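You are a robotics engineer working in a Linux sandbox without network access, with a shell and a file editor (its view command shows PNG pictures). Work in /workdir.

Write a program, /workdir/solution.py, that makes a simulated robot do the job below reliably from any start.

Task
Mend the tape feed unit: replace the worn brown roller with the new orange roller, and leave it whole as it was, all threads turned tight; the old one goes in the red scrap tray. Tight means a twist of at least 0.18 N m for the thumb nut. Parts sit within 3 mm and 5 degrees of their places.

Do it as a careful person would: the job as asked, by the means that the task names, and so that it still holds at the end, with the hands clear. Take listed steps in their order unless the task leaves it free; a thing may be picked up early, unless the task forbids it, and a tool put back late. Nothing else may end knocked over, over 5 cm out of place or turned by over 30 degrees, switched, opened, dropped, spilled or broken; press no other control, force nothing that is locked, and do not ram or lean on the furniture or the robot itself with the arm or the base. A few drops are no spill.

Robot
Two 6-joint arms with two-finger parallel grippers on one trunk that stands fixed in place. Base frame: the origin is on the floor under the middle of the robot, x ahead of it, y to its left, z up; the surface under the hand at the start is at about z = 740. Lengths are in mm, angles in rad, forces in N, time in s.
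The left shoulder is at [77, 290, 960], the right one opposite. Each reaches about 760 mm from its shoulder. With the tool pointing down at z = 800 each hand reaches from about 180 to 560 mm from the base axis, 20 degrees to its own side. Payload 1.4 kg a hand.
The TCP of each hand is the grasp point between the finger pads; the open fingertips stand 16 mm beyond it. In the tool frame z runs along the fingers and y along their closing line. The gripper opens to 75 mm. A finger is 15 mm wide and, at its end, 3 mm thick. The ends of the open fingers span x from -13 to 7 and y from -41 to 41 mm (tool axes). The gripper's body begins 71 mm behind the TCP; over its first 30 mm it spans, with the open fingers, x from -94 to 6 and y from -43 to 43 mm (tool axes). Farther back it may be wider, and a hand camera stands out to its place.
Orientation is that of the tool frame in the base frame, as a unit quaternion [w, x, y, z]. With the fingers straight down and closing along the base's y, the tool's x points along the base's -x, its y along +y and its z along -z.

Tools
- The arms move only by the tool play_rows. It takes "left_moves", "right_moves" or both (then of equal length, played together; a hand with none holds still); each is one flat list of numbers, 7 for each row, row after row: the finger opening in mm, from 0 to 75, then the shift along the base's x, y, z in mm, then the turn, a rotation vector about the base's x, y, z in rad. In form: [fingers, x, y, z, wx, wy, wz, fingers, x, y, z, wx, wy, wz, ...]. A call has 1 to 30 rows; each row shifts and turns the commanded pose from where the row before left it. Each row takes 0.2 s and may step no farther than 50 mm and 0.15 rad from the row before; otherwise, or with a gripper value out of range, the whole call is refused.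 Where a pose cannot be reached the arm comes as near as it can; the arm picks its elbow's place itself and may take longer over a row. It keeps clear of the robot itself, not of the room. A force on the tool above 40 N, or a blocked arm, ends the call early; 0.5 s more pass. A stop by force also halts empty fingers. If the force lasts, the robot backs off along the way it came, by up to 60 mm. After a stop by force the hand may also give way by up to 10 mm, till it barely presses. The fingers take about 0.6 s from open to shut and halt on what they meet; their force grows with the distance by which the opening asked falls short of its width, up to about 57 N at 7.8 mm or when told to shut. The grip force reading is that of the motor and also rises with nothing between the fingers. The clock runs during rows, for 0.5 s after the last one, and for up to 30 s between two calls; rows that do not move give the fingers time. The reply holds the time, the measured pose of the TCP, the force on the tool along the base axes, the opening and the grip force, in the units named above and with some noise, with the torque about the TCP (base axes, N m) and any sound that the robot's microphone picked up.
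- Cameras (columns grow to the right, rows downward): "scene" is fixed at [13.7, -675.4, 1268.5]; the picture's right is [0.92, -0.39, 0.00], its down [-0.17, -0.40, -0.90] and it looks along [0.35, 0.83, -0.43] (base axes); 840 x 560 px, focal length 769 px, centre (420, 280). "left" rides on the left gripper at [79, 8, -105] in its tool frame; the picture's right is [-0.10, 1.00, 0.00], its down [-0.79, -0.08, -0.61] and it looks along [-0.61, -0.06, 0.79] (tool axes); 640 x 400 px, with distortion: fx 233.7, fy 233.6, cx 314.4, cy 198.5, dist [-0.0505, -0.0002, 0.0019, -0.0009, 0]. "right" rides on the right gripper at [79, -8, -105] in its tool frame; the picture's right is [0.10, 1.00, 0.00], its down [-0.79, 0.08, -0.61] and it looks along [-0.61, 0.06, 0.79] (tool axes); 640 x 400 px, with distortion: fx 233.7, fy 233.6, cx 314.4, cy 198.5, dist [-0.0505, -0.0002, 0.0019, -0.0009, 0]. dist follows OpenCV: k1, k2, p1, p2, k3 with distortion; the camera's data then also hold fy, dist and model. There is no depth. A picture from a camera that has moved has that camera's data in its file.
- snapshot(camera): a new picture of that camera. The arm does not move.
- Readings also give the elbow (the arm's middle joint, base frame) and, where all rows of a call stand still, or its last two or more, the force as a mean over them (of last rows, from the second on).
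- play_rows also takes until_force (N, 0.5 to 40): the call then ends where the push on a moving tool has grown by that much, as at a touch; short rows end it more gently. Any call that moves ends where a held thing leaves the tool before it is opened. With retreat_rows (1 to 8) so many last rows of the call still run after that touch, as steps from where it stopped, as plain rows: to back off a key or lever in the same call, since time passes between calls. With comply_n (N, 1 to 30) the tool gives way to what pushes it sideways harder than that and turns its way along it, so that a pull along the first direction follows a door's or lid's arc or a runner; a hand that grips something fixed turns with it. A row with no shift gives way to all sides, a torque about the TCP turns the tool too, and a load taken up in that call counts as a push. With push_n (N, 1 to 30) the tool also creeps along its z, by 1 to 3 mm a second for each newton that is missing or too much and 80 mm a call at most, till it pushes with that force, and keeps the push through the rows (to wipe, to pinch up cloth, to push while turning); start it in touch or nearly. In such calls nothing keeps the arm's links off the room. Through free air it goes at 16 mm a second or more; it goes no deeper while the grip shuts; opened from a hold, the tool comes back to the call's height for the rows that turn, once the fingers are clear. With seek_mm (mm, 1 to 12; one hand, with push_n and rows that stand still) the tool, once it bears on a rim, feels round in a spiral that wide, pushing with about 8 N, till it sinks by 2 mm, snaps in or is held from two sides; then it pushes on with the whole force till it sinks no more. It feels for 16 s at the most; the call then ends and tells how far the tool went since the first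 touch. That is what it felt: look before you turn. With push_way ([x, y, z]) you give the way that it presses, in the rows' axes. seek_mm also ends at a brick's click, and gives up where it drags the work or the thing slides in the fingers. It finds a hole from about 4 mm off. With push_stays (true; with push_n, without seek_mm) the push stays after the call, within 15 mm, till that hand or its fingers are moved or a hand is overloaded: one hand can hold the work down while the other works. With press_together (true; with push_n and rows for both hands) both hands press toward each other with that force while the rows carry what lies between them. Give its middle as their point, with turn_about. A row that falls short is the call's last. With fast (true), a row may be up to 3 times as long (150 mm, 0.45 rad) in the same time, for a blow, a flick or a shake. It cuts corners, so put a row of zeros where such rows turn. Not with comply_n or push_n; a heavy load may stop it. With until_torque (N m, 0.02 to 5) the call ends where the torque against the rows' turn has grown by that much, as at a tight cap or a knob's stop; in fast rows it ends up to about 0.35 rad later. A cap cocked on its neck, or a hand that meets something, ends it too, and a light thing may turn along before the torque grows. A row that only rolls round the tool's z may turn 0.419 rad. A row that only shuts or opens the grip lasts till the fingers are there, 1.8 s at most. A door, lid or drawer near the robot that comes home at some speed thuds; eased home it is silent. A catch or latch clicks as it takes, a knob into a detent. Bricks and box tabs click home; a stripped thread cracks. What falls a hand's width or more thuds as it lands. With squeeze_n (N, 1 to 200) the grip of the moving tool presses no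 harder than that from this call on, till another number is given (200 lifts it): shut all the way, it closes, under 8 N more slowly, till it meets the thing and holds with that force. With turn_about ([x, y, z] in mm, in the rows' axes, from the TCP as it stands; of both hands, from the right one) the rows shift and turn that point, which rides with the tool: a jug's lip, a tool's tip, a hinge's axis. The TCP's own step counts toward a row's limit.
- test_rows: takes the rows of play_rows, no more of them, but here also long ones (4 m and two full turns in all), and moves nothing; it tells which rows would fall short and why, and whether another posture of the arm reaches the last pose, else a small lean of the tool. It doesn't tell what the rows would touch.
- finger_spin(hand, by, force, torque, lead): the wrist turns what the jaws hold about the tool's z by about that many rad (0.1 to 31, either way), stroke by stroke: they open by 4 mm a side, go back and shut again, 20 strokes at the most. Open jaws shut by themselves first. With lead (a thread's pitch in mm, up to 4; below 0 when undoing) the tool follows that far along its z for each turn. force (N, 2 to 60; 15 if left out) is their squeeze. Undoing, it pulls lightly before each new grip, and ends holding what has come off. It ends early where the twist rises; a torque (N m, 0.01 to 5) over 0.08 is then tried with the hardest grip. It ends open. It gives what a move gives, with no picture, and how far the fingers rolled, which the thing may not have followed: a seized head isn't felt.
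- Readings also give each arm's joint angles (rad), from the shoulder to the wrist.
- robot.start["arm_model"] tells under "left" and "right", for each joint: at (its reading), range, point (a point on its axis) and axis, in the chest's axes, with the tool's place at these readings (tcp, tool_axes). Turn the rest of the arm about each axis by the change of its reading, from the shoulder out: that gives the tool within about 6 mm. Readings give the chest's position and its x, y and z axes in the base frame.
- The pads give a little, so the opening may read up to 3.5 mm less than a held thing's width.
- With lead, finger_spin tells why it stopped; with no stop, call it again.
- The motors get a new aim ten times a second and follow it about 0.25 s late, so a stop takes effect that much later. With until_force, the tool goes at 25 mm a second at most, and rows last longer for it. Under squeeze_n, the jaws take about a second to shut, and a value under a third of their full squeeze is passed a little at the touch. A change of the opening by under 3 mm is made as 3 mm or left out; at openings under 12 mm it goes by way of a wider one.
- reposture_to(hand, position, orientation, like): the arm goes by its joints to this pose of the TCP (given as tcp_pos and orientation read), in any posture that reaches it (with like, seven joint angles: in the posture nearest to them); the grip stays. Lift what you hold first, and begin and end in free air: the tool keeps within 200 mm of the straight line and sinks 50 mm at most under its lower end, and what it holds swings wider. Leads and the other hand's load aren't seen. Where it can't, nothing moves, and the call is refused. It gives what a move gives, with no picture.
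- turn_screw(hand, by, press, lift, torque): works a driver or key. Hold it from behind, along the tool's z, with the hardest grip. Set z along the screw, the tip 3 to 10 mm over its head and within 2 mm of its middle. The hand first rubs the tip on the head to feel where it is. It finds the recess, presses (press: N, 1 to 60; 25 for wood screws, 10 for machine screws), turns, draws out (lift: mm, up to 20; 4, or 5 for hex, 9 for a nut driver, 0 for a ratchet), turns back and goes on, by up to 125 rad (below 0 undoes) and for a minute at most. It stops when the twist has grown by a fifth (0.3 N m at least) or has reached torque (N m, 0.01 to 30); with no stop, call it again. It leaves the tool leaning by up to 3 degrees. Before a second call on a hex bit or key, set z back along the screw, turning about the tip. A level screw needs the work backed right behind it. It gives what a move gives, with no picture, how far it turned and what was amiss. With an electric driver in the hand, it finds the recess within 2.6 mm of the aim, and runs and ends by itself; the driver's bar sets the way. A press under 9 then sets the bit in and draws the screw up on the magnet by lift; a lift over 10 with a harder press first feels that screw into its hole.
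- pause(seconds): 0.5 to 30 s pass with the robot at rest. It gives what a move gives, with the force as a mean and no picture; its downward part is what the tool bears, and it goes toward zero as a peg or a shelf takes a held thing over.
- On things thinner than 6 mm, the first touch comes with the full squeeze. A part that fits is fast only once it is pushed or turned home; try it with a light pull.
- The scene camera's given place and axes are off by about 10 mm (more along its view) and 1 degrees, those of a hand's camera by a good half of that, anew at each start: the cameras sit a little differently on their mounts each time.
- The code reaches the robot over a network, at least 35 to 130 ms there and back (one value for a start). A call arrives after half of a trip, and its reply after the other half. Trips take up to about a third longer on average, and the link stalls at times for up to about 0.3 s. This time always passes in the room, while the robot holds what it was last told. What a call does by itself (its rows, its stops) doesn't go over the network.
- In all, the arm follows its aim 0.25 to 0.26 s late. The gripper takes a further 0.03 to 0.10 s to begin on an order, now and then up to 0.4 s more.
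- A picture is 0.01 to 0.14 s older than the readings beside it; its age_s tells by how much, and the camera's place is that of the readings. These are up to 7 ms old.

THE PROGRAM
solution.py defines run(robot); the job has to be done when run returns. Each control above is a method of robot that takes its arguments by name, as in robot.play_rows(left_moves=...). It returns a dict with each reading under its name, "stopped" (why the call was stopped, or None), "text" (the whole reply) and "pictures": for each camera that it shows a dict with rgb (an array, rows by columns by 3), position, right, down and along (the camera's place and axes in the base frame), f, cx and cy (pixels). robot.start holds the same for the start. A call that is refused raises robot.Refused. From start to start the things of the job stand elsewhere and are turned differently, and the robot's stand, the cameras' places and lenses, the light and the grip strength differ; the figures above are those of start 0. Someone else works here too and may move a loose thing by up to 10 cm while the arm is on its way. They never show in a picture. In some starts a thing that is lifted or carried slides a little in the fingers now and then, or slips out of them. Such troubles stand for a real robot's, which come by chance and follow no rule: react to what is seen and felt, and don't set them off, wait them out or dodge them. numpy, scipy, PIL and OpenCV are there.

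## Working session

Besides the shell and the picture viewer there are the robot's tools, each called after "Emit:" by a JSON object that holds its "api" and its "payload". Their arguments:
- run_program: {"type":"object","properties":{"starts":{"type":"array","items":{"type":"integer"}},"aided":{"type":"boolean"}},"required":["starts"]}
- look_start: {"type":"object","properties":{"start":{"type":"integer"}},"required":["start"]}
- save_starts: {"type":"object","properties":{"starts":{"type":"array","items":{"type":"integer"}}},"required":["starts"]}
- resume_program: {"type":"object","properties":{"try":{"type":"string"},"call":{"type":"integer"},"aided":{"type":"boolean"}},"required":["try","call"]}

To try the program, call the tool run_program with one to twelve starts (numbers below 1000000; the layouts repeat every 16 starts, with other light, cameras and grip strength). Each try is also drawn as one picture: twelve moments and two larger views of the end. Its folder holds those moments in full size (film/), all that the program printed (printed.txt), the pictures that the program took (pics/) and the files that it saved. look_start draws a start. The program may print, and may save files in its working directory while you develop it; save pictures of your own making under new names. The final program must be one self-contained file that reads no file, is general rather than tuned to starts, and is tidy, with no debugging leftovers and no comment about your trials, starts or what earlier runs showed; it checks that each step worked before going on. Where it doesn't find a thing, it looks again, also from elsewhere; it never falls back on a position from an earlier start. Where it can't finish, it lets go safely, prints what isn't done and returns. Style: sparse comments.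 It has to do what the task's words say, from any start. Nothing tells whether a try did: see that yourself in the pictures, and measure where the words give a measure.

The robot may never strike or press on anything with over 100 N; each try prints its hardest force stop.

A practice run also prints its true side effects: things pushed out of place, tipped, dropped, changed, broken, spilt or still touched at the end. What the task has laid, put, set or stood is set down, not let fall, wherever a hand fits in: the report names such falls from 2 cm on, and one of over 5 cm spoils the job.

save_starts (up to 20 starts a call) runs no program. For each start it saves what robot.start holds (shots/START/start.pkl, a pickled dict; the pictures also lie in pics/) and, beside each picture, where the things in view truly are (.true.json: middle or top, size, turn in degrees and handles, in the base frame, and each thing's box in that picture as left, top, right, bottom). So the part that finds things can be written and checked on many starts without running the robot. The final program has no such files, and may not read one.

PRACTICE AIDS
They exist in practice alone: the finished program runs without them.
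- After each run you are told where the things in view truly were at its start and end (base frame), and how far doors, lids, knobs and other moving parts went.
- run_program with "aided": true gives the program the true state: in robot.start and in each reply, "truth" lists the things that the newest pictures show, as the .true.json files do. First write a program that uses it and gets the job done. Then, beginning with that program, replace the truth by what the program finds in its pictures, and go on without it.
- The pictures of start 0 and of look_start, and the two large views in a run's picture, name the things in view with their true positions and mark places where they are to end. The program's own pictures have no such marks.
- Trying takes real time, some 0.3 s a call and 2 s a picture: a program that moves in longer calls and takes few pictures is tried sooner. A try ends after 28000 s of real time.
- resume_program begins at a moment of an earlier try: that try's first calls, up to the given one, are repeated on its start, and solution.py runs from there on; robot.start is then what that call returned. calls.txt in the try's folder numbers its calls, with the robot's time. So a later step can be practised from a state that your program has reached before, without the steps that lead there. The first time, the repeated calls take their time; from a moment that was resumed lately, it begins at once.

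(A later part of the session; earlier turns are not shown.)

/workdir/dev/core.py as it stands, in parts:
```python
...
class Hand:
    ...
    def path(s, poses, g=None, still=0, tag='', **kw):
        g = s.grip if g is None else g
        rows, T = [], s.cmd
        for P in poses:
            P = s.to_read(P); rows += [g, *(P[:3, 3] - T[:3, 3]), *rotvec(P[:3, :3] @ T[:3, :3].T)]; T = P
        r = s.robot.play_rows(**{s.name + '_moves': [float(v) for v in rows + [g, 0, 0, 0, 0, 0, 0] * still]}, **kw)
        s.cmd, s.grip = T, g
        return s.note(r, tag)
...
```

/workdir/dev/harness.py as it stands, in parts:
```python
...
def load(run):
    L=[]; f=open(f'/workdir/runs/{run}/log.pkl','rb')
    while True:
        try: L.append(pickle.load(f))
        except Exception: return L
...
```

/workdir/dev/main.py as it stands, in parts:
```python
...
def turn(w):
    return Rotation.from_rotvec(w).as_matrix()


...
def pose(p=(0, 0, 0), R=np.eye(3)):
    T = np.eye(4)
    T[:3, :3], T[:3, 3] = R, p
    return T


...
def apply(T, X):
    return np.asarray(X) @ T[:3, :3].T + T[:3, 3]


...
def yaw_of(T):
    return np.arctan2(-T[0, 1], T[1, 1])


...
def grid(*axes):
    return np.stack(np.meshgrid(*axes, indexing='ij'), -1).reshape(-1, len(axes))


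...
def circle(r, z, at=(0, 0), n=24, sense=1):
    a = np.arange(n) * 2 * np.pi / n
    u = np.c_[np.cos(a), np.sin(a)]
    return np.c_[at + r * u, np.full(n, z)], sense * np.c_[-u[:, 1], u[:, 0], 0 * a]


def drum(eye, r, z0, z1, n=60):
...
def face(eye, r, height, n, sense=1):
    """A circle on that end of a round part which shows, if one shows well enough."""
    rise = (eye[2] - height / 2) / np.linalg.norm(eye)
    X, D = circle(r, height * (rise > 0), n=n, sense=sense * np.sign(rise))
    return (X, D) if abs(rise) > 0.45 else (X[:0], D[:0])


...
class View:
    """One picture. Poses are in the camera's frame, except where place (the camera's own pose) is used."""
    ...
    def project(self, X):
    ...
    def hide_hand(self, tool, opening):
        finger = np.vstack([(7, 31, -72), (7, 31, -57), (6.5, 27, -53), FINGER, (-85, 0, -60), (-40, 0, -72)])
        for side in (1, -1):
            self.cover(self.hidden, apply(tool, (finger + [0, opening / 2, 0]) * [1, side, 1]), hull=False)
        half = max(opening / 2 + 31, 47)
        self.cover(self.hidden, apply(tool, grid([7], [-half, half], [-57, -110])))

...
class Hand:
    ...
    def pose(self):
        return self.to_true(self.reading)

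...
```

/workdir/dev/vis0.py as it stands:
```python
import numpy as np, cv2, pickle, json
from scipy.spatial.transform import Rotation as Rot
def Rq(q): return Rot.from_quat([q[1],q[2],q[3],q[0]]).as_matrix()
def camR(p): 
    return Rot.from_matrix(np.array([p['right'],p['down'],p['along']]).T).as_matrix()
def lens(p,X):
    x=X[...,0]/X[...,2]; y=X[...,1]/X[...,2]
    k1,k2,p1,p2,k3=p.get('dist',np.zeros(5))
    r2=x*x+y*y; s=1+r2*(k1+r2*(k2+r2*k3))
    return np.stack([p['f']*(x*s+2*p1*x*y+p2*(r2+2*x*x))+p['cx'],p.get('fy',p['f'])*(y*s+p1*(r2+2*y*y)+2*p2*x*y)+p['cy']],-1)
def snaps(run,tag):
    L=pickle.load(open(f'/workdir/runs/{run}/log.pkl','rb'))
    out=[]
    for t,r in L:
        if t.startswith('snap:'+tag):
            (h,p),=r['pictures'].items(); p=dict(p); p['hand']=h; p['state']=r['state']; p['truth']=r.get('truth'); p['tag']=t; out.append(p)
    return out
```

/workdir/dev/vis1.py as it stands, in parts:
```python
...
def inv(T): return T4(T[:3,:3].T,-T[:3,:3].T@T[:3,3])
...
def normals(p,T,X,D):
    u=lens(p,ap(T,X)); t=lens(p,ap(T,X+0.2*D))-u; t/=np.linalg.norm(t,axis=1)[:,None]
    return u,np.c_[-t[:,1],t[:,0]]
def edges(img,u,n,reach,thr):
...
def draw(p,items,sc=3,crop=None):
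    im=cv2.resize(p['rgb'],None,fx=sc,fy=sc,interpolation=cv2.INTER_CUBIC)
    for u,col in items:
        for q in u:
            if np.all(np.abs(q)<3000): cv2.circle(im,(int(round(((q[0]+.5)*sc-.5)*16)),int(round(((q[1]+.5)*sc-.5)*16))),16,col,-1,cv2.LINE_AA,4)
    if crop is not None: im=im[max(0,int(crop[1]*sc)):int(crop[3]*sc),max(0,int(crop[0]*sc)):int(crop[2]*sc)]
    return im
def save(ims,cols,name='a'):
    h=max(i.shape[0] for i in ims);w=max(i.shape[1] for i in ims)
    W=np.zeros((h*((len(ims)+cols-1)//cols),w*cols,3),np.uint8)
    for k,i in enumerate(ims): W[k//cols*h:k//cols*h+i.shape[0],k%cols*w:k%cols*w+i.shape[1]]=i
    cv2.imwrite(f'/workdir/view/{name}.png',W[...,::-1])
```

View /workdir/view/a.png

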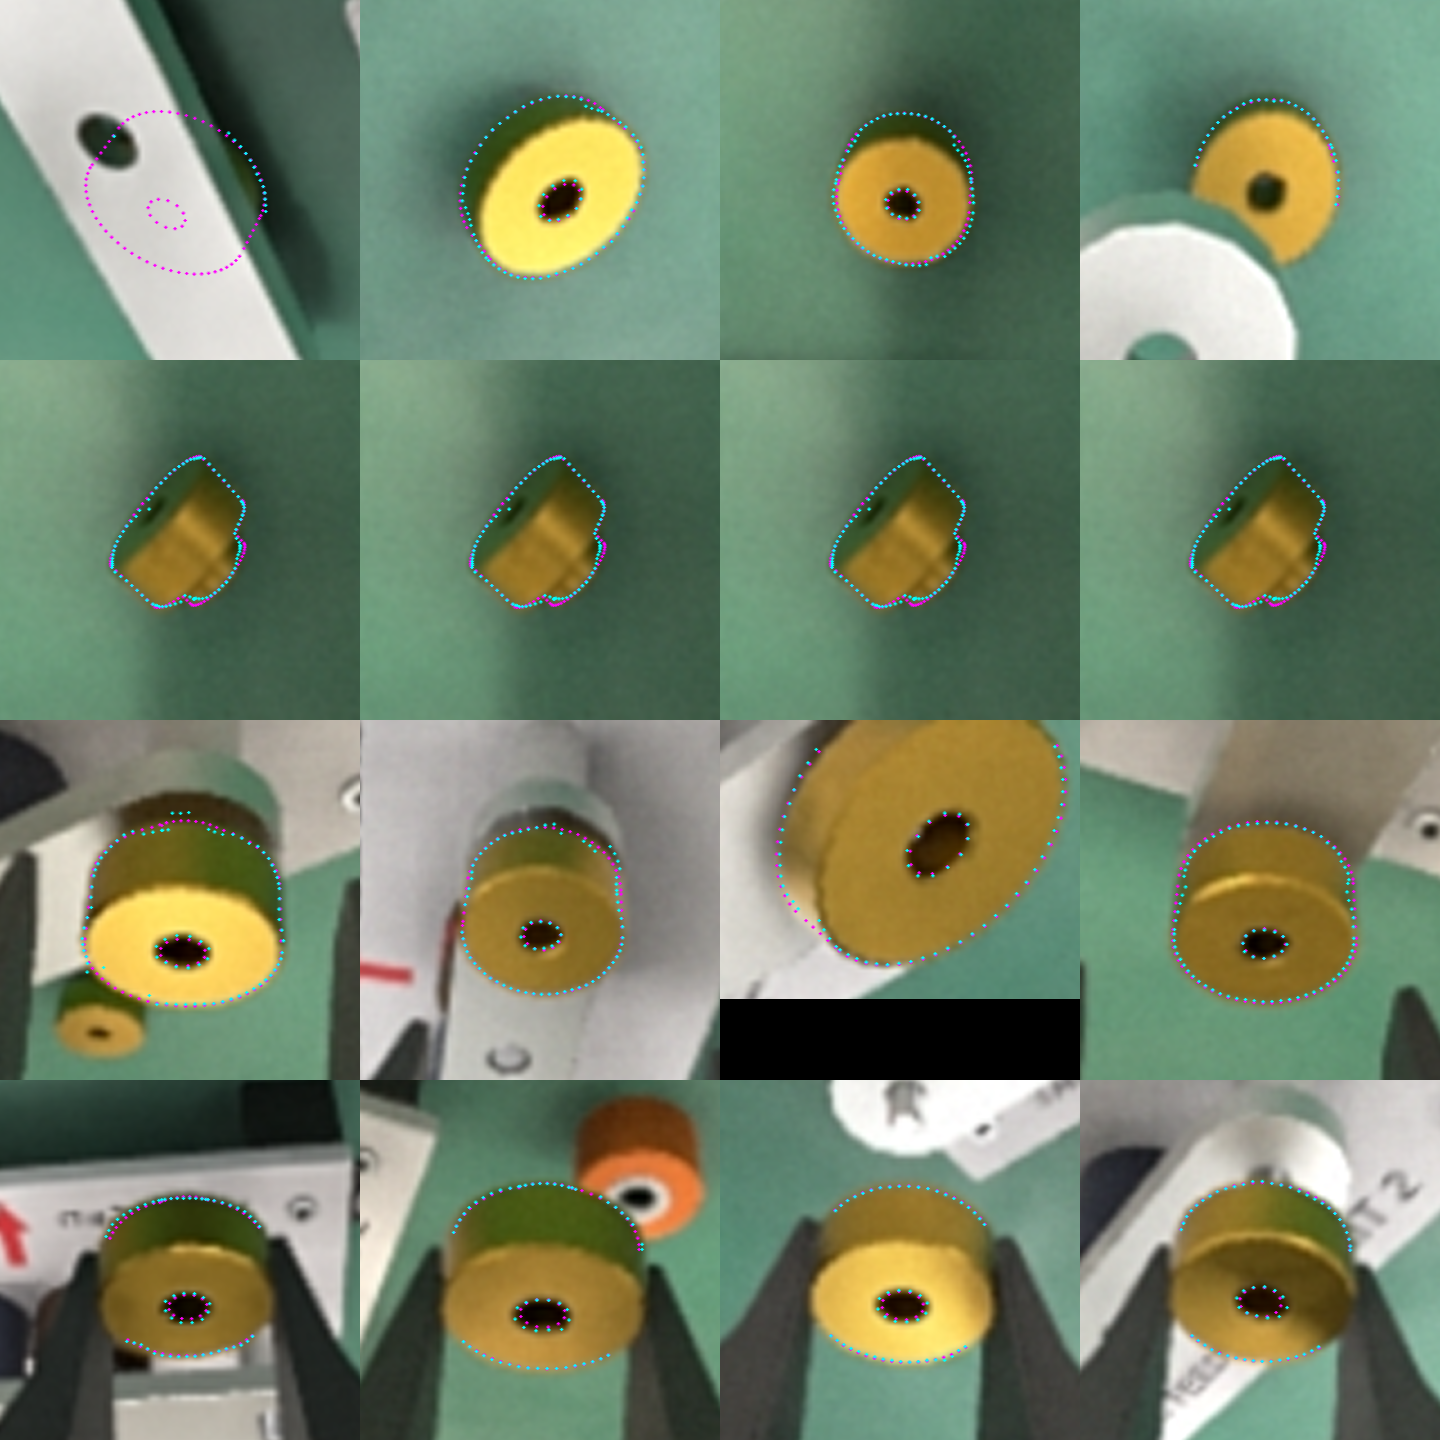

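```bash
cd /workdir && cat > dev/t12.py <<'EOF'
import sys,pickle
sys.path.insert(0,'/workdir/dev')
import numpy as np, main as m, cv2
np.set_printoptions(precision=1,suppress=True,linewidth=200)
def olddrum(eye,r,z0,z1):
    X, D = m.circle(r, z1, n=60); X[((eye - X) * X)[:, :2].sum(1) > 0, 2] = z0; return X, D
V={'old':lambda e:[('yellow',*olddrum(e,12.55,5.4,15.8))],
 'sides':lambda e:[('yellow',*m.drum(e,12.55,5.4,15.8))],
 'hole':lambda e:[('yellow',*m.drum(e,12.55,5.4,15.8)),('dark',*m.face(e,3.2,16,16))],
 'brass':lambda e:[('brass',*m.drum(e,12.55,5.4,15.8)),('dark',*m.face(e,3.2,16,16))]}
for kind in('hand','stud'):
  for run in ('018_start1','018_start12'):
    for c in pickle.load(open(f'/workdir/cache/{run}.pkl','rb')):
      if not c['sighted']: continue
      v=m.View(c['picture']); v.hide_hand(c['tool'],c['width']); r,g,b=np.moveaxis(v.rgb,2,0); v.layers['yellow']=(r+g)/2-b
      tool=c['place']@c['tool']
      for t in c['truth'] or []:
        if t['name']!='thumb nut': continue
        p=m.apply(c['unit'],np.array(t['centre'])-c['U0']); d=np.linalg.norm(p-tool[:3,3])
        if kind=='hand' and c['holding']=='thumb nut' and d<25:
            A,B=c['tool']@m.pose(c['grasp'][:3,3]),m.pose(R=c['grasp'][:3,:3]); sp=[4,.5,4,.01,.05,.01]; sh=None
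        elif kind=='stud' and not c['holding'] and d<45 and p[2]>800:
            A,B=m.inv(c['place'])@m.pose((c['unit'][0,3],c['unit'][1,3]+62*np.sign(p[1]-c['unit'][1,3]),818)),np.eye(4); sp=[.7,.7,8,.01,.01,.01]; sh=m.grid([0],[0],np.arange(-2,10,.5))
        else: continue
        out=f"{kind} {run[-2:]} {c['n']} "
        for k,o in V.items():
            f=v.fit(o,A,B,sp,sh); e=m.apply(c['place']@f.pose,[0,0,8])-p
            R=m.turn(-m.yaw_of(tool)*m.UP)
            out+=f"| {k} {f.match:.2f} {R@e} "
        print(out)
EOF
python3 dev/t12.py
```

```text
hand t1 41 | old 0.82 [-0.5  1.6  3.4] | sides 0.83 [-0.7  1.6  3.6] | hole 0.87 [-1.   1.6  3.8] | brass 0.94 [-0.1  1.7  3. ] 
hand t1 83 | old 1.00 [0.9 1.3 1.3] | sides 1.00 [0.9 1.3 1.3] | hole 0.98 [2.2 1.3 0.2] | brass 0.96 [ 2.6  1.4 -0.2] 
hand t1 261 | old 1.00 [ 1.9 -0.7 -1. ] | sides 1.00 [ 1.9 -0.7 -1. ] | hole 1.00 [ 1.3 -0.7 -0.4] | brass 1.00 [ 1.3 -0.7 -0.5] 
hand t1 263 | old 1.00 [ 2.4 -0.1 -1.1] | sides 1.00 [ 2.4 -0.1 -1.1] | hole 1.00 [ 1.3 -0.1 -0.1] | brass 0.88 [ 1.8 -0.1 -0.6] 
hand t1 265 | old 1.00 [ 3.7 -0.1 -1.3] | sides 1.00 [ 3.7 -0.1 -1.3] | hole 0.98 [ 3.1 -0.1 -0.7] | brass 0.86 [ 3.  -0.1 -0.7] 
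hand 12 39 | old 1.00 [ 2.6  0.9 -1.2] | sides 1.00 [ 2.6  0.9 -1.2] | hole 1.00 [ 1.9  0.9 -0.5] | brass 1.00 [ 3.3  1.1 -2. ] 
hand 12 80 | old 1.00 [ 0.2  0.6 -1.4] | sides 1.00 [ 0.2  0.6 -1.4] | hole 1.00 [ 0.4  0.6 -1.5] | brass 1.00 [ 1.7  0.9 -2.8] 
hand 12 235 | old 1.00 [ 3.6 -0.6 -1.2] | sides 1.00 [ 3.7 -0.6 -1.3] | hole 0.97 [ 3.7 -0.6 -1.3] | brass 1.00 [ 3.8 -0.5 -1.5] 
hand 12 237 | old 1.00 [ 3.2  0.2 -0.4] | sides 1.00 [ 3.4  0.2 -0.5] | hole 0.98 [ 3.1  0.2 -0.3] | brass 0.97 [ 3.5  0.1 -0.8] 
hand 12 239 | old 1.00 [ 2.9 -0.4 -1. ] | sides 1.00 [ 2.9 -0.4 -1.1] | hole 1.00 [ 2.8 -0.4 -1. ] | brass 0.98 [ 3.1 -0.5 -1.4] 
hand 12 300 | old 1.00 [ 0.7  0.  -0.6] | sides 1.00 [ 0.7  0.  -0.6] | hole 1.00 [-0. -0.  0.] | brass 0.98 [ 1.2  0.1 -1.1] 
hand 12 302 | old 1.00 [ 1.  -0.2 -0.5] | sides 1.00 [ 1.  -0.2 -0.5] | hole 1.00 [ 0.4 -0.3  0.1] | brass 1.00 [ 1.3 -0.1 -0.8] 
hand 12 304 | old 1.00 [ 1.1  0.1 -0.9] | sides 1.00 [ 1.1  0.1 -0.9] | hole 1.00 [ 0.3  0.1 -0.1] | brass 1.00 [ 1.   0.2 -0.8] 
stud t1 16 | old 1.00 [-0.3  0.4 -0.2] | sides 0.94 [-0.3  0.4 -0.2] | hole 0.93 [-0.1  0.5 -0.4] | brass 0.97 [-0.   0.5 -0.9] 
stud t1 58 | old 1.00 [ 0.  -0.1  0.3] | sides 0.99 [ 0.  -0.1  0.3] | hole 0.97 [ 0.2 -0.1  0. ] | brass 0.89 [ 0.8 -0.2 -0.6] 
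stud t1 276 | old 0.92 [ 0.6 -0.4  0.2] | sides 0.87 [ 0.6 -0.4  0.2] | hole 0.87 [ 0.6 -0.4  0.1] | brass 0.98 [ 0.4 -0.5  0.6] 
stud t1 278 | old 1.00 [ 0.9 -0.4  0.1] | sides 0.92 [ 0.9 -0.4  0.1] | hole 0.93 [ 0.9 -0.4 -0. ] | brass 0.89 [ 0.7 -0.6  0.3] 
stud t1 301 | old 1.00 [ 0.7 -0.4  0.9] | sides 0.92 [ 0.8 -0.4  0.8] | hole 0.93 [ 0.5 -0.4  1. ] | brass 0.81 [ 0.5 -0.4  1. ] 
stud 12 14 | old 0.92 [-0.6 -0.1 -0.3] | sides 0.89 [-0.6 -0.1 -0.4] | hole 0.91 [-0.6 -0.1 -0.4] | brass 0.74 [-0.8 -0.2 -0.3] 
stud 12 55 | old 0.98 [-0.1 -1.2  1.3] | sides 0.96 [-0.1 -1.2  1.3] | hole 0.95 [-0.  -1.2  1.2] | brass 0.84 [ 0.1 -1.2  1.2] 
stud 12 250 | old 0.97 [ 0.9 -0.4  1.1] | sides 0.94 [ 0.9 -0.4  1.1] | hole 0.95 [ 1.  -0.3  0.9] | brass 0.88 [ 0.9 -0.3  1.1] 
stud 12 252 | old 0.98 [ 0.8 -0.4  1. ] | sides 0.94 [ 0.8 -0.4  1. ] | hole 0.93 [ 1.  -0.4  0.8] | brass 0.89 [ 0.9 -0.4  0.8] 
stud 12 275 | old 1.00 [ 0.5 -0.3  1.4] | sides 0.92 [ 0.6 -0.3  1.4] | hole 0.93 [ 0.5 -0.3  1.4] | brass 0.90 [ 0.3 -0.3  1.5] 
stud 12 316 | old 0.95 [ 0.1 -0.2  1.1] | sides 0.90 [ 0.1 -0.2  1.1] | hole 0.92 [ 0.3 -0.2  0.8] | brass 0.78 [-0.3 -0.2  2.1] 
stud 12 318 | old 0.93 [ 0.3 -0.2  0.7] | sides 0.87 [ 0.3 -0.2  0.7] | hole 0.90 [ 0.4 -0.2  0.5] | brass 0.77 [-0.3 -0.3  1.6] 
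stud 12 339 | old 0.95 [ 0.3 -0.4  0.1] | sides 0.88 [ 0.3 -0.4  0.1] | hole 0.90 [ 0.1 -0.4  0.3] | brass 0.65 [-0.6 -0.3  0.8] 
```

```bash
cd /workdir && sed -n '300,335p' runs/018_start1/printed.txt | cut -c1-250; echo; sed -n '255,290p' runs/018_start12/printed.txt | cut -c1-250
```

```text
#255 392.5 r move<pick pad [ 409.7 -128.2  776.6] yaw 0 F [-3.  -0.4  2. ] tq 0.04 g 40.4  
#256 look pick<fetch<screw_on unit 0.77/0.65 unit 0.77/0.65 sighted False shift [-0.9 -1.3 -1.4] [-3.5  1.1  1.5]
     spot thumb nut True nut_ 0.98/1.00 [ -57.2 -137.6  -41.6] err [ 0.8  0.9 -1.6] tilt 0
#257 394.2 r move<pick pad [ 406.  -128.3  752.4] yaw 0 F [-2.9 -3.   2.2] tq 0.05 g 40.4  
#258 396.0 r shut<pick pad [ 406.1 -128.6  752.4] yaw -0 F [0.2 0.5 2.2] tq 0.01 g 24.8  
#259 397.9 r move<pick pad [ 405.6 -129.   862.9] yaw 0 F [ 0.5 -1.  -3.8] tq 0.04 g 24.8  
#260 402.5 r move<travel pad [462.9 -53.6 866.1] yaw 140 F [-7.2 -3.9 -1.3] tq -0.02 g 24.8  
#261 look look_at_unit<offers<screw_on nut_ 1.00/0.68 unit 0.97/0.97 sighted True shift [-0.4 -0.4 -0.2] [-3.5  0.2  1.8] grasp [ 0.3 -0.   1.7] [ 0.1 -1.9 -0. ] load [  3.1 -62.6  73.3] 49.9 err [-0.8  1.6 -0.7] tilt 1
#262 404.6 r move<line_up pad [462.6 -54.4 845.4] yaw 140 F [0.4 0.1 0.6] tq 0.01 g 24.8  
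#263 look look_at_unit<line_up<offers nut_ 1.00/0.68 unit 0.95/1.00 sighted True shift [-1.7 -0.8 -0.2] [-3.6 -0.2  1.7] grasp [-0.3  0.1  2.5] [-0.1 -2.8  0. ] load [ -0.8 -64.9  51. ] 49.7 err [-1.7  1.6 -1. ] tilt 1
#264 406.2 r move<line_up pad [463.3 -52.2 845.9] yaw 140 F [-3.5 -3.2 -0.4] tq 0.02 g 24.8  
#265 look look_at_unit<line_up<offers nut_ 1.00/0.70 unit 0.92/0.96 sighted True shift [-0.  -1.3 -0.1] [-3.5  0.2  1.8] grasp [-0.8  0.1  3.1] [-0.1 -2.4  0. ] load [  0.3 -62.1  50.7] 50.0 err [-2.7  2.5 -1.3] tilt 2
#266 407.3 r sink<screw_on pad [464.1 -51.9 842.7] yaw 140 F [-3.9 -2.9 -0.5] tq 0.02 g 24.8  
#267 408.1 r sink<screw_on pad [463.7 -51.7 839.9] yaw 140 F [3.9 1.1 3.4] tq 0.02 g 24.8  
#268 409.0 r sink<screw_on pad [463.8 -51.7 839.5] yaw 140 F [7.6 2.4 7.8] tq 0.08 g 24.8  
#269 409.9 r sink<screw_on pad [463.7 -51.7 838.6] yaw 140 F [5.5 3.2 9.9] tq 0.0 g 24.8  
#270 410.7 r sink<screw_on pad [463.7 -51.5 839.5] yaw 140 F [-9.  -5.9  1.5] tq 0.03 g 24.8  
#271 413.3 r screw_on pad [464.8 -54.1 835.3] yaw -75 F [-7.8 -7.3  2. ] tq 0.03 g 24.5  
#272 414.6 r pull<screw_on pad [464.4 -54.1 837.8] yaw -75 F [-3.2 -4.3 -8.9] tq 0.04 g 24.5  
#273 415.6 r release<screw_on pad [463.7 -51.3 841.5] yaw -75 F [ 3.9  2.7 -0.8] tq 0.03 g 39.5  
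#274 416.5 r move<screw_on pad [463.7 -50.8 864.3] yaw -75 F [-4.7 -3.8 -1.6] tq 0.0 g 39.5  
#275 423.2 r move<travel pad [462.6 -51.  866.4] yaw 140 F [-9.3 -4.9 -2.2] tq -0.04 g 39.5  
#276 look look_at_unit<reach_in<run_down unit 0.97/0.97 sighted True shift [-1.8  1.4 -0.3] [-3.4  0.1  2.1]
#277 424.3 r move<reach_in pad [462.6 -51.7 857.1] yaw 140 F [-9.6 -4.  -0.5] tq 0.02 g 39.5  
#278 look look_at_unit<reach_in<run_down unit 0.94/0.95 sighted True shift [-1.9  1.6 -0.5] [-3.5  0.1  2.2]
#279 425.8 r move<reach_in pad [463.1 -52.7 838.2] yaw 140 F [-0.1  0.6  2.3] tq -0.04 g 39.5  
     lift 6.07 nut_ 1.00/1.00 err [0.  0.5 0.1] tilt 0
#280 427.7 r shut<run_down pad [463.5 -51.9 837.2] yaw 140 F [5.8 4.  4. ] tq 0.0 g 24.5  
#281 430.2 r run_down<screw_on pad [463.3 -50.8 835.8] yaw -75 F [-9.4 -5.  -0.5] tq 0.08 g 24.5  
#282 434.6 r shut<run_down pad [463.4 -52.3 835.9] yaw 140 F [3.2 2.5 2. ] tq -0.07 g 24.8  
#283 437.0 r run_down<screw_on pad [463.6 -50.6 834.9] yaw -74 F [ 1.5  1.2 -0.2] tq 0.05 g 24.6  
#284 441.3 r shut<run_down pad [462.7 -51.4 832.9] yaw 140 F [ 5.1  2.9 -0.1] tq -0.01 g 24.8  
#285 444.1 r run_down<screw_on pad [463.4 -50.9 831.7] yaw -74 F [-10.8  -7.    0. ] tq 0.01 g 24.8  
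#286 447.8 r shut<run_down pad [463.4 -52.3 832.9] yaw 140 F [-1.5  0.2  0.1] tq 0.0 g 24.8  
#287 450.3 r run_down<screw_on pad [463.1 -50.4 832.2] yaw -74 F [-2.5 -2.6  0. ] tq 0.04 g 24.9  
#288 454.6 r shut<run_down pad [462.7 -51.7 833.1] yaw 141 F [-6.1 -2.9  0.6] tq 0.03 g 25.0  

#229 331.9 r move<pick pad [351.5 -79.6 768.4] yaw 105 F [0.  0.1 3.2] tq -0.02 g 40.6  
#230 look pick<fetch<screw_on unit 0.93/0.56 sighted True shift [-5.6 -2.6  0.8] [-1.   0.1 -2.2]
     spot thumb nut True nut_ 0.77/1.00 nut_ 0.95/1.00 [-105.5   47.6  -40.8] err [ 0.5  1.1 -0.8] tilt 0
#231 333.7 r move<pick pad [353.3 -87.6 753.5] yaw 105 F [0.4 1.1 1.2] tq -0.02 g 40.6  
#232 335.6 r shut<pick pad [353.3 -87.3 753.4] yaw 105 F [-0.4  0.   2. ] tq -0.01 g 24.4  
#233 337.4 r move<pick pad [353.6 -86.4 863.1] yaw 105 F [-0.4 -0.6 -3.4] tq 0.04 g 24.4  
#234 339.3 r move<travel pad [ 460.6 -194.8  864. ] yaw 120 F [-5.5 -0.6 -2.1] tq -0.03 g 24.4  
#235 look look_at_unit<offers<screw_on nut_ 0.00/0.00 nut_ 1.00/0.73 unit 0.99/0.80 sighted True shift [-7.8  1.5  3. ] [-1.9 -0.1 -2. ] grasp [2.6 0.1 3.1] [-0.1 -1.3  0. ] load [ -0.2 -58.3  70.1] 29.9 err [-1.1  3.2 -0.9] tilt 0
#236 341.2 r move<line_up pad [ 458.1 -195.1  847.8] yaw 120 F [-1.8 -0.3  0.1] tq 0.02 g 24.4  
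#237 look look_at_unit<line_up<offers nut_ 1.00/0.73 unit 0.97/0.91 sighted True shift [-7.3  2.3  3.3] [-1.9  0.1 -1.8] grasp [2.6 0.2 3.2] [-0.2 -1.8  0.1] load [ -1.9 -59.8  51.6] 30.2 err [-1.7  2.7 -0.4] tilt 0
#238 342.8 r move<line_up pad [ 459.6 -196.9  846.6] yaw 120 F [ 2.7  0.7 -0.1] tq 0.02 g 24.4  
#239 look look_at_unit<line_up<offers nut_ 1.00/0.73 unit 0.96/0.92 sighted True shift [-7.4  2.5  2.9] [-1.9  0.1 -1.8] grasp [2.4 0.2 3.4] [-0.4 -1.9  0.1] load [ -0.1 -61.9  50. ] 30.2 err [-1.   2.6 -1. ] tilt 1
#240 343.8 r sink<screw_on pad [ 459.9 -196.1  843.9] yaw 120 F [0.8 0.5 2. ] tq 0.01 g 24.4  
#241 344.6 r sink<screw_on pad [ 460.3 -195.9  841.3] yaw 120 F [0.1 0.1 2.9] tq 0.03 g 24.4  
#242 345.4 r sink<screw_on pad [ 460.4 -196.3  840.6] yaw 120 F [0.3 0.3 8.8] tq 0.01 g 24.4  
#243 346.2 r sink<screw_on pad [ 460.3 -196.1  840.3] yaw 120 F [ 3.1  0.  12.1] tq 0.01 g 24.4  
#244 347.0 r sink<screw_on pad [ 460.6 -196.   841.2] yaw 120 F [2.7 0.7 5.1] tq 0.0 g 24.4  
#245 349.7 r screw_on pad [ 456.8 -203.   837.8] yaw -99 F [-6.5 -2.5  2.3] tq 0.07 g 24.4  
#246 350.9 r pull<screw_on pad [ 456.4 -202.5  840.6] yaw -100 F [-11.1  -2.7 -17.2] tq 0.05 g 24.4  
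#247 351.9 r release<screw_on pad [ 460.6 -201.   846.3] yaw -100 F [ 0.8 -0.7 -2.2] tq 0.02 g 40.3  
#248 352.8 r move<screw_on pad [ 462.2 -201.4  870. ] yaw -100 F [-7.2 -2.2  0.4] tq -0.02 g 40.3  
#249 359.4 r move<travel pad [ 460.3 -199.   866. ] yaw 120 F [-4.7  0.1  0.1] tq -0.01 g 40.3  
#250 look look_at_unit<reach_in<run_down unit 0.98/0.94 sighted True shift [-7.5  3.6  3.2] [-2.   0.1 -1.7]
#251 360.3 r move<reach_in pad [ 460.7 -198.5  858.6] yaw 120 F [-0.7 -0.5  2. ] tq -0.02 g 40.3  
#252 look look_at_unit<reach_in<run_down unit 0.98/0.95 sighted True shift [-6.7  2.7  3.4] [-2.   0.4 -1.7]
#253 361.7 r move<reach_in pad [ 460.  -199.   837.6] yaw 120 F [-0.2 -0.3  0.8] tq -0.02 g 40.3  
     lift 6.97 nut_ 0.98/1.00 err [0.  0.5 1. ] tilt 0
#254 363.9 r shut<run_down pad [ 460.5 -197.8  837.7] yaw 120 F [3.9 0.2 3. ] tq -0.01 g 24.9  
#255 366.9 r run_down<screw_on pad [ 457.7 -198.4  836.8] yaw -99 F [0.8 1.  0.2] tq 0.06 g 24.9  
#256 370.9 r shut<run_down pad [ 460.3 -197.6  836.6] yaw 120 F [1.6 0.6 1.8] tq -0.01 g 24.9  
#257 373.9 r run_down<screw_on pad [ 457.9 -199.4  835.4] yaw -99 F [1.6 0.6 0.8] tq 0.08 g 24.9  
#258 378.4 r shut<run_down pad [ 459.8 -197.   836.6] yaw 120 F [5.2 2.7 2.6] tq 0.0 g 24.6  
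#259 381.1 r run_down<screw_on pad [ 457.6 -200.6  834.9] yaw -100 F [-7.4 -3.1  0.3] tq 0.03 g 24.6  
#260 386.0 r shut<run_down pad [ 460.7 -198.5  835. ] yaw 120 F [-4.3 -1.4  0.6] tq 0.0 g 24.9  
#261 388.6 r run_down<screw_on pad [ 457.5 -197.9  833.6] yaw -100 F [-8.5 -3.4  0.7] tq 0.06 g 24.6  
#262 393.4 r shut<run_down pad [ 460.3 -198.4  835.6] yaw 120 F [-5.2  0.3 -1. ] tq 0.0 g 24.9  
```

```bash
cd /workdir && cat > dev/t13.py <<'EOF'
import sys,pickle
sys.path.insert(0,'/workdir/dev')
import numpy as np, main as m, cv2
from vis1 import draw,save
np.set_printoptions(precision=1,suppress=True,linewidth=200)
N={'thumb nut':('thumb nut',16,lambda e:[('yellow',*m.drum(e,12.55,5.4,15.8)),('dark',*m.face(e,3.2,16,16))]),'orange roller':('orange roller',22,m.roller_outline),'worn roller':('worn brown roller',22,m.roller_outline),'bridge':('bearing bridge',8,m.bridge_outline)}
ims=[]
for name,(tn,H,o) in N.items():
  for run in ('018_start1','018_start12'):
    for c in pickle.load(open(f'/workdir/cache/{run}.pkl','rb')):
      if not c['sighted'] or c['holding']!=name: continue
      v=m.View(c['picture']); v.hide_hand(c['tool'],c['width']); r,g,b=np.moveaxis(v.rgb,2,0); v.layers['yellow']=(r+g)/2-b
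      tool=c['place']@c['tool']
      for t in c['truth'] or []:
        if t['name']!=tn: continue
        p=m.apply(c['unit'],np.array(t['centre'])-c['U0']); d=np.linalg.norm(p-tool[:3,3])
        if d>25: continue
        A,B=c['tool']@m.pose(c['grasp'][:3,3]),m.pose(R=c['grasp'][:3,:3]); sp=[4,.5,4,.01,.05,.01]
        out=f"{name} {run[-2:]} {c['n']} "; R=m.turn(-m.yaw_of(tool)*m.UP)
        out+=f"logged {R@(m.apply(tool@c['grasp'],[0,0,H/2])-p)}"
        for k,mask,sw in (('masked',None,.2),('open',0*v.hidden,.2),('open',0*v.hidden,.05)):
            f=v.fit(o,A,B,sp,mask=mask,swell=sw); e=m.apply(c['place']@f.pose,[0,0,H/2])-p
            out+=f"| {k} {f.match:.2f} {R@e} "
        print(out)
        if name!='bridge' and len(ims)<16:
            items=[]
            f.pose=m.inv(c['place'])@m.pose(p-[0,0,H/2])
            for layer,X,Dd in o(m.inv(f.pose)[:3,3]):
                u,n=v.normals(f.pose,X,Dd); e,ok=v.edges(layer,u,n,2); items+=[(u,(255,0,255)),(e[ok],(0,255,255))]
            cx,cy=v.project(m.apply(f.pose,[0,0,H/2])).astype(int)
            ims.append(draw(v.picture,items,4.5,(cx-40,cy-40,cx+40,cy+40)))
save(ims,4)
EOF
python3 dev/t13.py
```

```text
thumb nut t1 41 logged [-0.3  1.6  3.3]| masked 0.87 [-1.   1.6  3.8] | open 0.90 [-0.8  1.6  3.7] | open 0.90 [-0.5  1.6  3.4] 
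thumb nut t1 83 logged [1.  1.3 1.2]| masked 0.98 [2.2 1.3 0.2] | open 0.99 [ 2.6  1.3 -0.1] | open 0.99 [ 3.3  1.3 -0.7] 
thumb nut t1 261 logged [ 1.7 -0.7 -0.7]| masked 1.00 [ 1.3 -0.7 -0.4] | open 0.93 [ 1.3 -0.7 -0.4] | open 0.92 [ 1.9 -0.7 -0.9] 
thumb nut t1 263 logged [ 2.3 -0.1 -1. ]| masked 1.00 [ 1.3 -0.1 -0.1] | open 0.92 [ 1.2 -0.1 -0.1] | open 0.91 [ 1.8 -0.1 -0.5] 
thumb nut t1 265 logged [ 3.7 -0.1 -1.3]| masked 0.98 [ 3.1 -0.1 -0.7] | open 0.93 [ 2.9 -0.2 -0.5] | open 0.92 [ 3.3 -0.2 -0.9] 
thumb nut 12 39 logged [ 2.9  0.9 -1.5]| masked 1.00 [ 1.9  0.9 -0.5] | open 0.95 [ 2.2  1.  -0.8] | open 0.95 [ 2.9  1.1 -1.5] 
thumb nut 12 80 logged [-0.1  0.6 -1.1]| masked 1.00 [ 0.4  0.6 -1.5] | open 0.92 [ 0.5  0.7 -1.7] | open 0.91 [ 0.9  0.7 -2. ] 
thumb nut 12 235 logged [ 3.3 -0.6 -0.9]| masked 0.97 [ 3.7 -0.6 -1.3] | open 0.95 [ 3.4 -0.6 -1. ] | open 0.95 [ 3.5 -0.5 -1.1] 
thumb nut 12 237 logged [ 3.2  0.2 -0.4]| masked 0.98 [ 3.1  0.2 -0.3] | open 0.97 [ 2.9  0.2 -0.1] | open 0.97 [ 3.1  0.2 -0.3] 
thumb nut 12 239 logged [ 2.8 -0.4 -1. ]| masked 1.00 [ 2.8 -0.4 -1. ] | open 0.97 [ 2.6 -0.4 -0.8] | open 0.97 [ 2.7 -0.4 -0.9] 
thumb nut 12 300 logged [ 0.7  0.  -0.7]| masked 1.00 [-0. -0.  0.] | open 0.90 [ 0.4 -0.  -0.3] | open 0.89 [ 1.2  0.  -1.1] 
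thumb nut 12 302 logged [ 0.9 -0.2 -0.4]| masked 1.00 [ 0.4 -0.3  0.1] | open 0.91 [ 0.7 -0.2 -0.2] | open 0.91 [ 1.4 -0.2 -0.9] 
thumb nut 12 304 logged [ 1.   0.1 -0.8]| masked 1.00 [ 0.3  0.1 -0.1] | open 0.93 [ 0.6  0.1 -0.3] | open 0.92 [ 1.4  0.2 -1.1] 
orange roller t1 143 logged [ 1.  -1.2  1. ]| masked 1.00 [ 1.  -1.2  1. ] | open 0.99 [ 1.3 -1.3  0.8] | open 0.99 [ 1.7 -1.3  0.4] 
orange roller t1 145 logged [ 0.5 -0.4  1. ]| masked 1.00 [ 0.5 -0.4  1. ] | open 0.98 [ 0.8 -0.5  0.8] | open 0.98 [ 1.1 -0.5  0.5] 
orange roller t1 147 logged [-0.1 -0.8  0.6]| masked 1.00 [-0.1 -0.8  0.6] | open 0.99 [ 0.1 -0.9  0.4] | open 0.99 [ 0.6 -0.9  0. ] 
orange roller t1 161 logged [-0.6 -0.1  1.2]| masked 0.69 [-0.5 -0.2  1.3] | open 0.77 [-0.3 -0.2  1.1] | open 0.77 [-0.1 -0.3  0.9] 
orange roller 12 164 logged [-0.8  0.2  1.6]| masked 1.00 [-0.8  0.2  1.5] | open 0.90 [-0.7  0.2  1.4] | open 0.90 [0.  0.2 0.7] 
orange roller 12 166 logged [-0.5  0.6  0.4]| masked 1.00 [-0.5  0.6  0.4] | open 0.90 [-0.4  0.6  0.3] | open 0.92 [ 0.5  0.6 -0.6] 
orange roller 12 168 logged [-0.5  0.3  0.5]| masked 1.00 [-0.5  0.3  0.5] | open 0.91 [-0.4  0.3  0.3] | open 0.91 [ 0.5  0.4 -0.5] 
orange roller 12 170 logged [0.1 0.4 0.8]| masked 1.00 [0.1 0.4 0.8] | open 0.90 [0.2 0.4 0.7] | open 0.91 [ 1.   0.4 -0.1] 
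orange roller 12 172 logged [-0.4  0.8  0.9]| masked 1.00 [-0.4  0.8  0.9] | open 0.90 [-0.2  0.8  0.8] | open 0.90 [0.6 0.9 0. ] 
orange roller 12 186 logged [-0.9 -0.1  0.9]| masked 0.51 [ 0.3 -0.1 -0.1] | open 0.51 [ 3.3  0.1 -2.3] | open 0.41 [ 4.4  0.2 -3.6] 
worn roller 12 123 logged [-2.4 -1.7  0.5]| masked 0.76 [-2.4 -1.7  0.5] | open 0.65 [-2.5 -1.7  0.5] | open 0.65 [-1.9 -1.7  0.1] 
bridge t1 103 logged [ 0.3 -3.4  1.6]| masked 0.88 [ 0.2 -3.4  1.6] | open 0.83 [ 0.2 -3.4  1.7] | open 0.60 [-1.7 -3.3  4.1] 
bridge t1 173 logged [-0.6 -0.6 -0.9]| masked 0.83 [-0.6 -0.6 -1. ] | open 0.77 [-0.6 -0.5 -0.9] | open 0.52 [-2.4 -0.5  1.3] 
bridge t1 175 logged [ 0.2 -1.1 -0.7]| masked 0.88 [ 0.2 -1.1 -0.7] | open 0.84 [ 0.1 -1.1 -0.6] | open 0.64 [-1.  -0.9  1.3] 
bridge t1 177 logged [ 0.1 -0.8 -0.6]| masked 0.92 [ 0.1 -0.8 -0.6] | open 0.89 [ 0.  -0.8 -0.5] | open 0.67 [-1.2 -0.7  1.6] 
bridge t1 179 logged [ 0.8 -0.1 -0.6]| masked 0.90 [ 0.8 -0.1 -0.6] | open 0.87 [ 0.8 -0.  -0.6] | open 0.64 [-0.3  0.1  1.4] 
bridge t1 181 logged [ 0.7 -0.1 -0.3]| masked 0.90 [ 0.7 -0.1 -0.3] | open 0.88 [ 0.7 -0.  -0.2] | open 0.66 [-0.4  0.1  1.7] 
bridge t1 183 logged [ 0.2 -0.5 -1. ]| masked 0.90 [ 0.2 -0.5 -1. ] | open 0.87 [ 0.2 -0.4 -1. ] | open 0.65 [-1.  -0.3  1.1] 
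bridge t1 192 logged [ 0.1 -0.3 -1.2]| masked 0.81 [ 0.1 -0.3 -1.2] | open 0.78 [ 0.  -0.3 -1.1] | open 0.63 [-1.1 -0.2  1. ] 
bridge 12 198 logged [-0.6  0.5  0.5]| masked 0.99 [-0.6  0.5  0.5] | open 0.98 [-0.6  0.5  0.5] | open 0.72 [-2.2  0.4  3. ] 
bridge 12 200 logged [ 0.3 -0.1  0.1]| masked 0.78 [ 0.3 -0.1  0.1] | open 0.82 [ 0.2 -0.2  0.2] | open 0.57 [-1.2 -0.2  2.4] 
bridge 12 202 logged [0.6 0.1 0.2]| masked 0.85 [0.6 0.1 0.2] | open 0.87 [0.5 0.1 0.3] | open 0.63 [-0.9  0.   2.4] 
bridge 12 204 logged [-0.1  0.4 -0.2]| masked 0.86 [-0.1  0.4 -0.2] | open 0.87 [-0.2  0.4 -0.1] | open 0.64 [-1.6  0.3  2. ] 
bridge 12 206 logged [-0.1 -0.2  0.2]| masked 0.86 [-0.1 -0.2  0.2] | open 0.87 [-0.1 -0.2  0.3] | open 0.63 [-1.7 -0.3  2.6] 
bridge 12 208 logged [0.7 0.2 0.2]| masked 0.87 [0.7 0.2 0.2] | open 0.87 [0.6 0.2 0.3] | open 0.64 [-0.8  0.1  2.4] 
bridge 12 210 logged [ 0.4 -0.2 -0.2]| masked 0.86 [ 0.4 -0.2 -0.2] | open 0.87 [ 0.3 -0.2 -0.1] | open 0.65 [-1.1 -0.3  2. ] 
bridge 12 212 logged [0.2 0.5 0.1]| masked 0.87 [0.2 0.5 0.1] | open 0.87 [0.1 0.4 0.2] | open 0.62 [-1.2  0.4  2.2] 
bridge 12 221 logged [-0.2 -0.  -0. ]| masked 0.75 [-0.4 -0.   0. ] | open 0.75 [-0.4 -0.1  0.2] | open 0.54 [-2.  -0.1  2.7] 
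```

View /workdir/view/a.png

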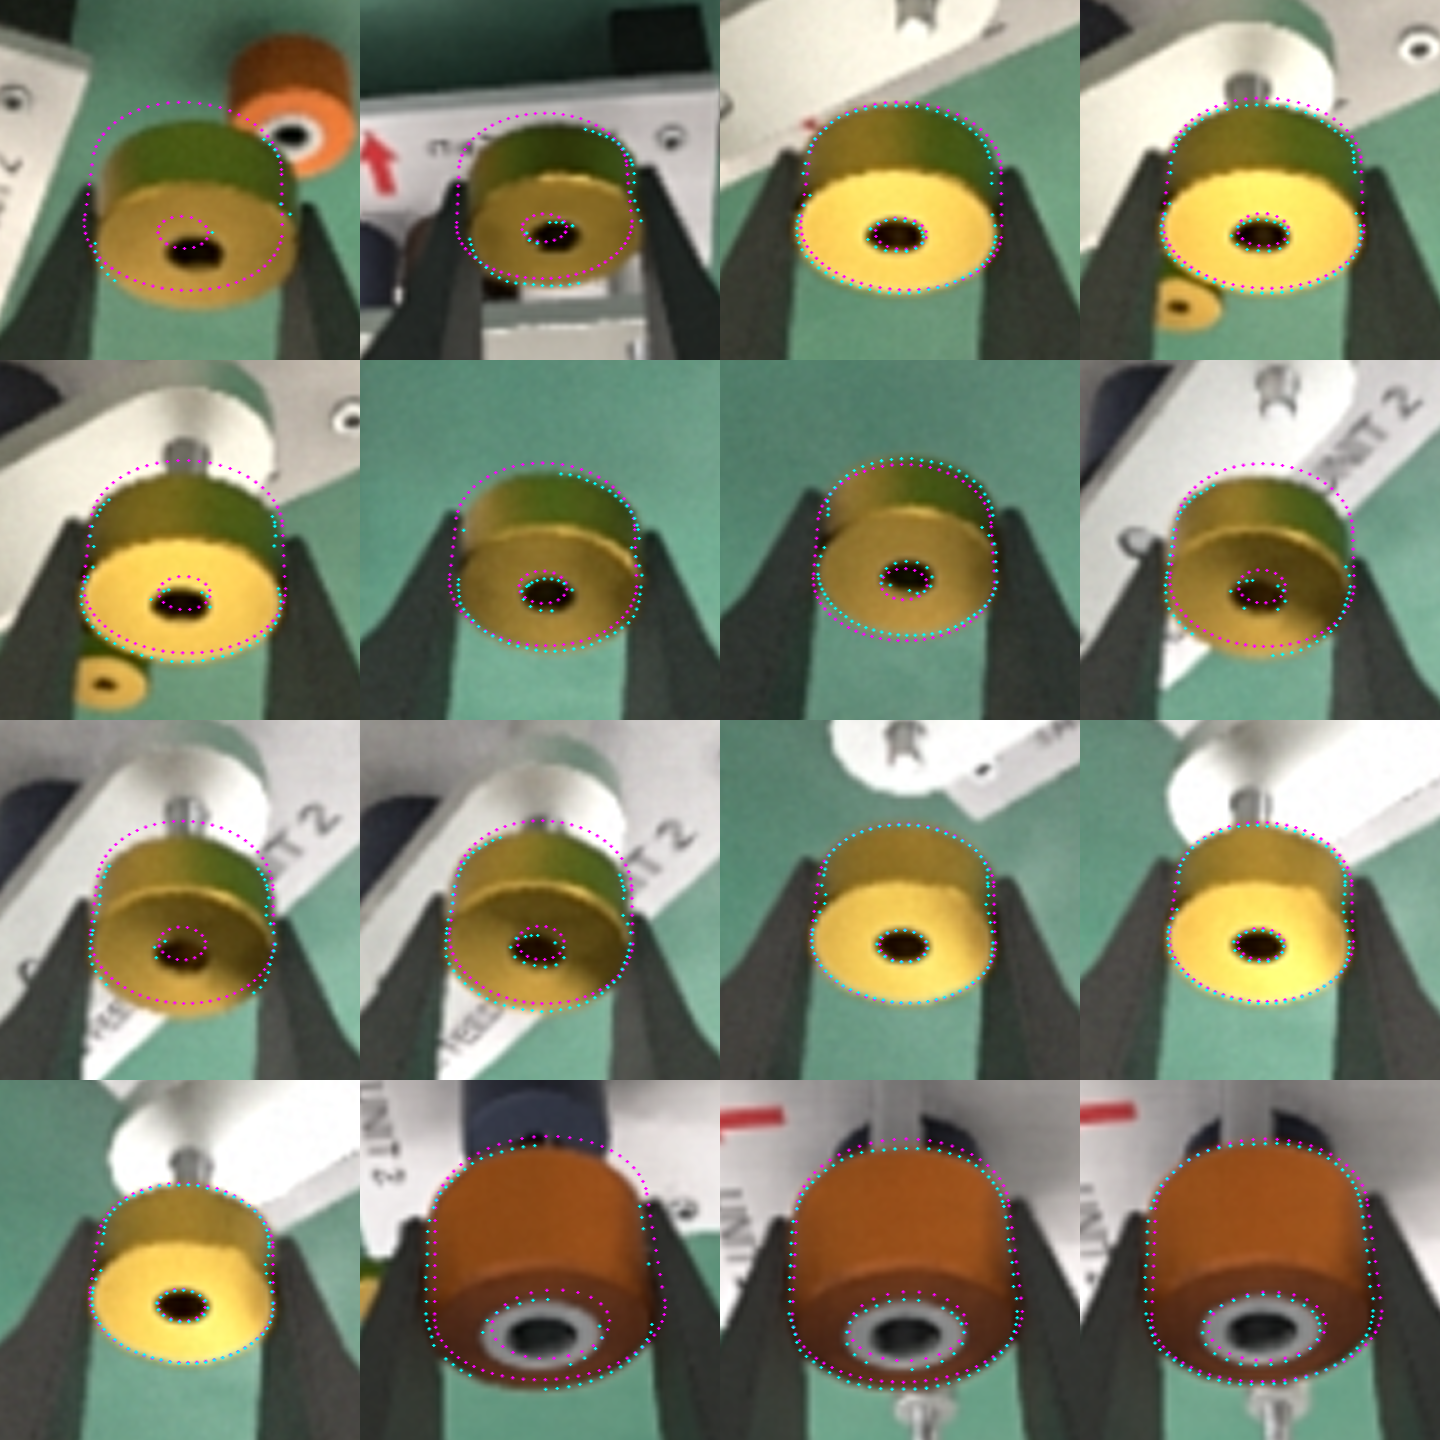

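```bash
cd /workdir && sed -n '126,150p' runs/018_start1/printed.txt | cut -c1-250; sed -n '120,135p' runs/018_start12/printed.txt | cut -c1-250
```

```text
Done: tell which roller is the worn one.
#114 220.8 l move<travel pad [462.1  25.  864.4] yaw -90 F [ 8.9 -4.5  0.8] tq -0.05 g 45.6  
#115 look look_at_unit<reach_in<pick unit 0.96/0.85 sighted True shift [-3.3  0.2 -0.9] [0.1 0.5 1.5]
#116 222.1 l move<reach_in pad [463.5  25.4 812.8] yaw -90 F [-0.8  0.3  1.8] tq -0.03 g 45.6  
#117 look look_at_unit<reach_in<pick unit 0.88/0.78 unit 0.87/0.78 sighted True shift [-1.7  2.1  0.6] [0.  0.8 1.5]
#118 223.8 l move<reach_in pad [462.8  25.5 791.1] yaw -90 F [-7.6  4.4  1.2] tq -0.03 g 45.6  
#119 225.2 l shut<pick pad [463.5  25.9 790.1] yaw -90 F [-1.   0.2  1.5] tq -0.01 g 31.1  
#120 227.7 l pull<pick pad [463.8  26.4 831.8] yaw -90 F [ 0.9 -0.5 -2.8] tq 0.0 g 31.1  
#121 228.7 l move<pick pad [463.8  26.7 861.7] yaw -90 F [-1.1  0.4 -3.1] tq 0.03 g 31.1  
#122 231.4 l move<travel pad [510.  306.5 867.8] yaw -75 F [-7.3  0.4 -1.1] tq 0.01 g 31.1  
#123 look find<scrap roll 0.83/0.75 roll 0.83/0.75 sighted False shift [-1.7  2.1  0.6] [0.  0.8 1.5] grasp [-0.7 -0.  -2.6] [-0.4 -1.   0.1] load [ 45.8 296.9  79.8] -164.7 err [ 0.6  3.5 -1.2] tilt 1
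     spot scrap tray True tray 1.00/1.00 [ 49.5 307.  -41.3] err [-0.5  7.5 -0.8] tilt 0
#124 233.7 l move<set_down pad [513.4 314.6 762.6] yaw -75 F [0.7 0.  2.4] tq 0.04 g 31.1  
#125 234.5 l sink<set_down pad [513.3 314.1 759.2] yaw -75 F [2.1 0.4 1.9] tq -0.03 g 31.1  
#126 235.4 l sink<set_down pad [512.9 314.4 754.9] yaw -75 F [-3.7 -0.8  1.1] tq 0.01 g 31.1  
#127 236.2 l sink<set_down pad [513.2 314.7 752.9] yaw -75 F [ 2.8 -0.6  0.6] tq 0.03 g 31.1  
#128 237.1 l sink<set_down pad [513.3 314.7 750.6] yaw -75 F [ 0.3 -1.4  5.5] tq 0.02 g 31.1  
#129 237.9 l sink<set_down pad [513.2 314.8 750.2] yaw -75 F [2.7 0.9 8.8] tq 0.01 g 31.1  
#130 238.8 l sink<set_down pad [512.9 314.4 749.3] yaw -75 F [-3.2  0.  12.3] tq -0.01 g 31.1  
#131 239.6 l sink<set_down pad [513.2 314.5 750.1] yaw -75 F [-4.1 -0.7  7.7] tq -0.01 g 31.1  
#132 241.5 l release<set_down pad [513.1 314.2 751.5] yaw -75 F [-0.5 -0.2 -0.4] tq -0.01 g 46.1  
#133 243.0 l move<set_down pad [513.4 313.3 861.4] yaw -75 F [ 7.   0.6 -1.2] tq -0.01 g 46.1  
#134 look scrap  sighted False shift [-1.7  2.1  0.6] [0.  0.8 1.5]
Done: put the worn roller in the scrap tray.
#135 246.5 l move<travel pad [358.4 -58.7 868.4] yaw -1 F [-4.   5.8 -0.4] tq -0.05 g 46.1  
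#110 203.1 r move<set_down pad [402.   60.1 861. ] yaw 90 F [ 0.  -0.5 -2.8] tq -0.03 g 40.6  
#111 look find<park<take_off  sighted False shift [-7.8  2.5  1. ] [-1.6  0.5 -2. ]
     spot bridge True brid 1.00/0.90 [-62.4 197.1 -37.8] err [-1.4  2.6  2.2] tilt 0
Done: take the bridge off.
#112 205.4 r move<travel pad [ 460.5 -122.   863.3] yaw 90 F [-5.7 -2.4 -2.1] tq -0.06 g 45.6  
#113 look look_at_unit<tell_rollers_apart unit 1.00/0.55 sighted True shift [-7.4 -0.1  1. ] [-1.5  0.5 -2.2]
Done: tell which roller is the worn one.
#114 206.4 r move<travel pad [ 462.  -121.4  866.2] yaw 90 F [-4.9 -2.1 -0.7] tq 0.01 g 45.6  
#115 look look_at_unit<reach_in<pick unit 1.00/0.56 sighted True shift [-7.2 -0.7  1.2] [-1.4  0.5 -2.3]
#116 207.6 r move<reach_in pad [ 461.5 -121.1  813.4] yaw 90 F [1.5 1.3 1.6] tq 0.02 g 45.6  
#117 look look_at_unit<reach_in<pick unit 1.00/0.45 sighted True shift [-7.   0.8  0.7] [-1.7  0.5 -2.1]
#118 209.0 r move<reach_in pad [ 459.5 -118.2  792.5] yaw 90 F [ 1.1 -0.4  2.6] tq -0.02 g 45.6  
#119 210.4 r shut<pick pad [ 459.6 -117.8  790.7] yaw 90 F [4.1 1.1 0.3] tq 0.02 g 31.1  
#120 212.8 r pull<pick pad [ 459.3 -117.9  832.3] yaw 90 F [ 1.6  0.  -2.8] tq 0.0 g 31.1  
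#121 213.8 r move<pick pad [ 458.1 -115.3  860.8] yaw 90 F [ 0.2 -0.8 -2.6] tq 0.02 g 31.1  
#122 215.7 r move<travel pad [ 296.8 -136.1  864.7] yaw 90 F [3.4 2.2 0.5] tq 0.05 g 31.1  
```

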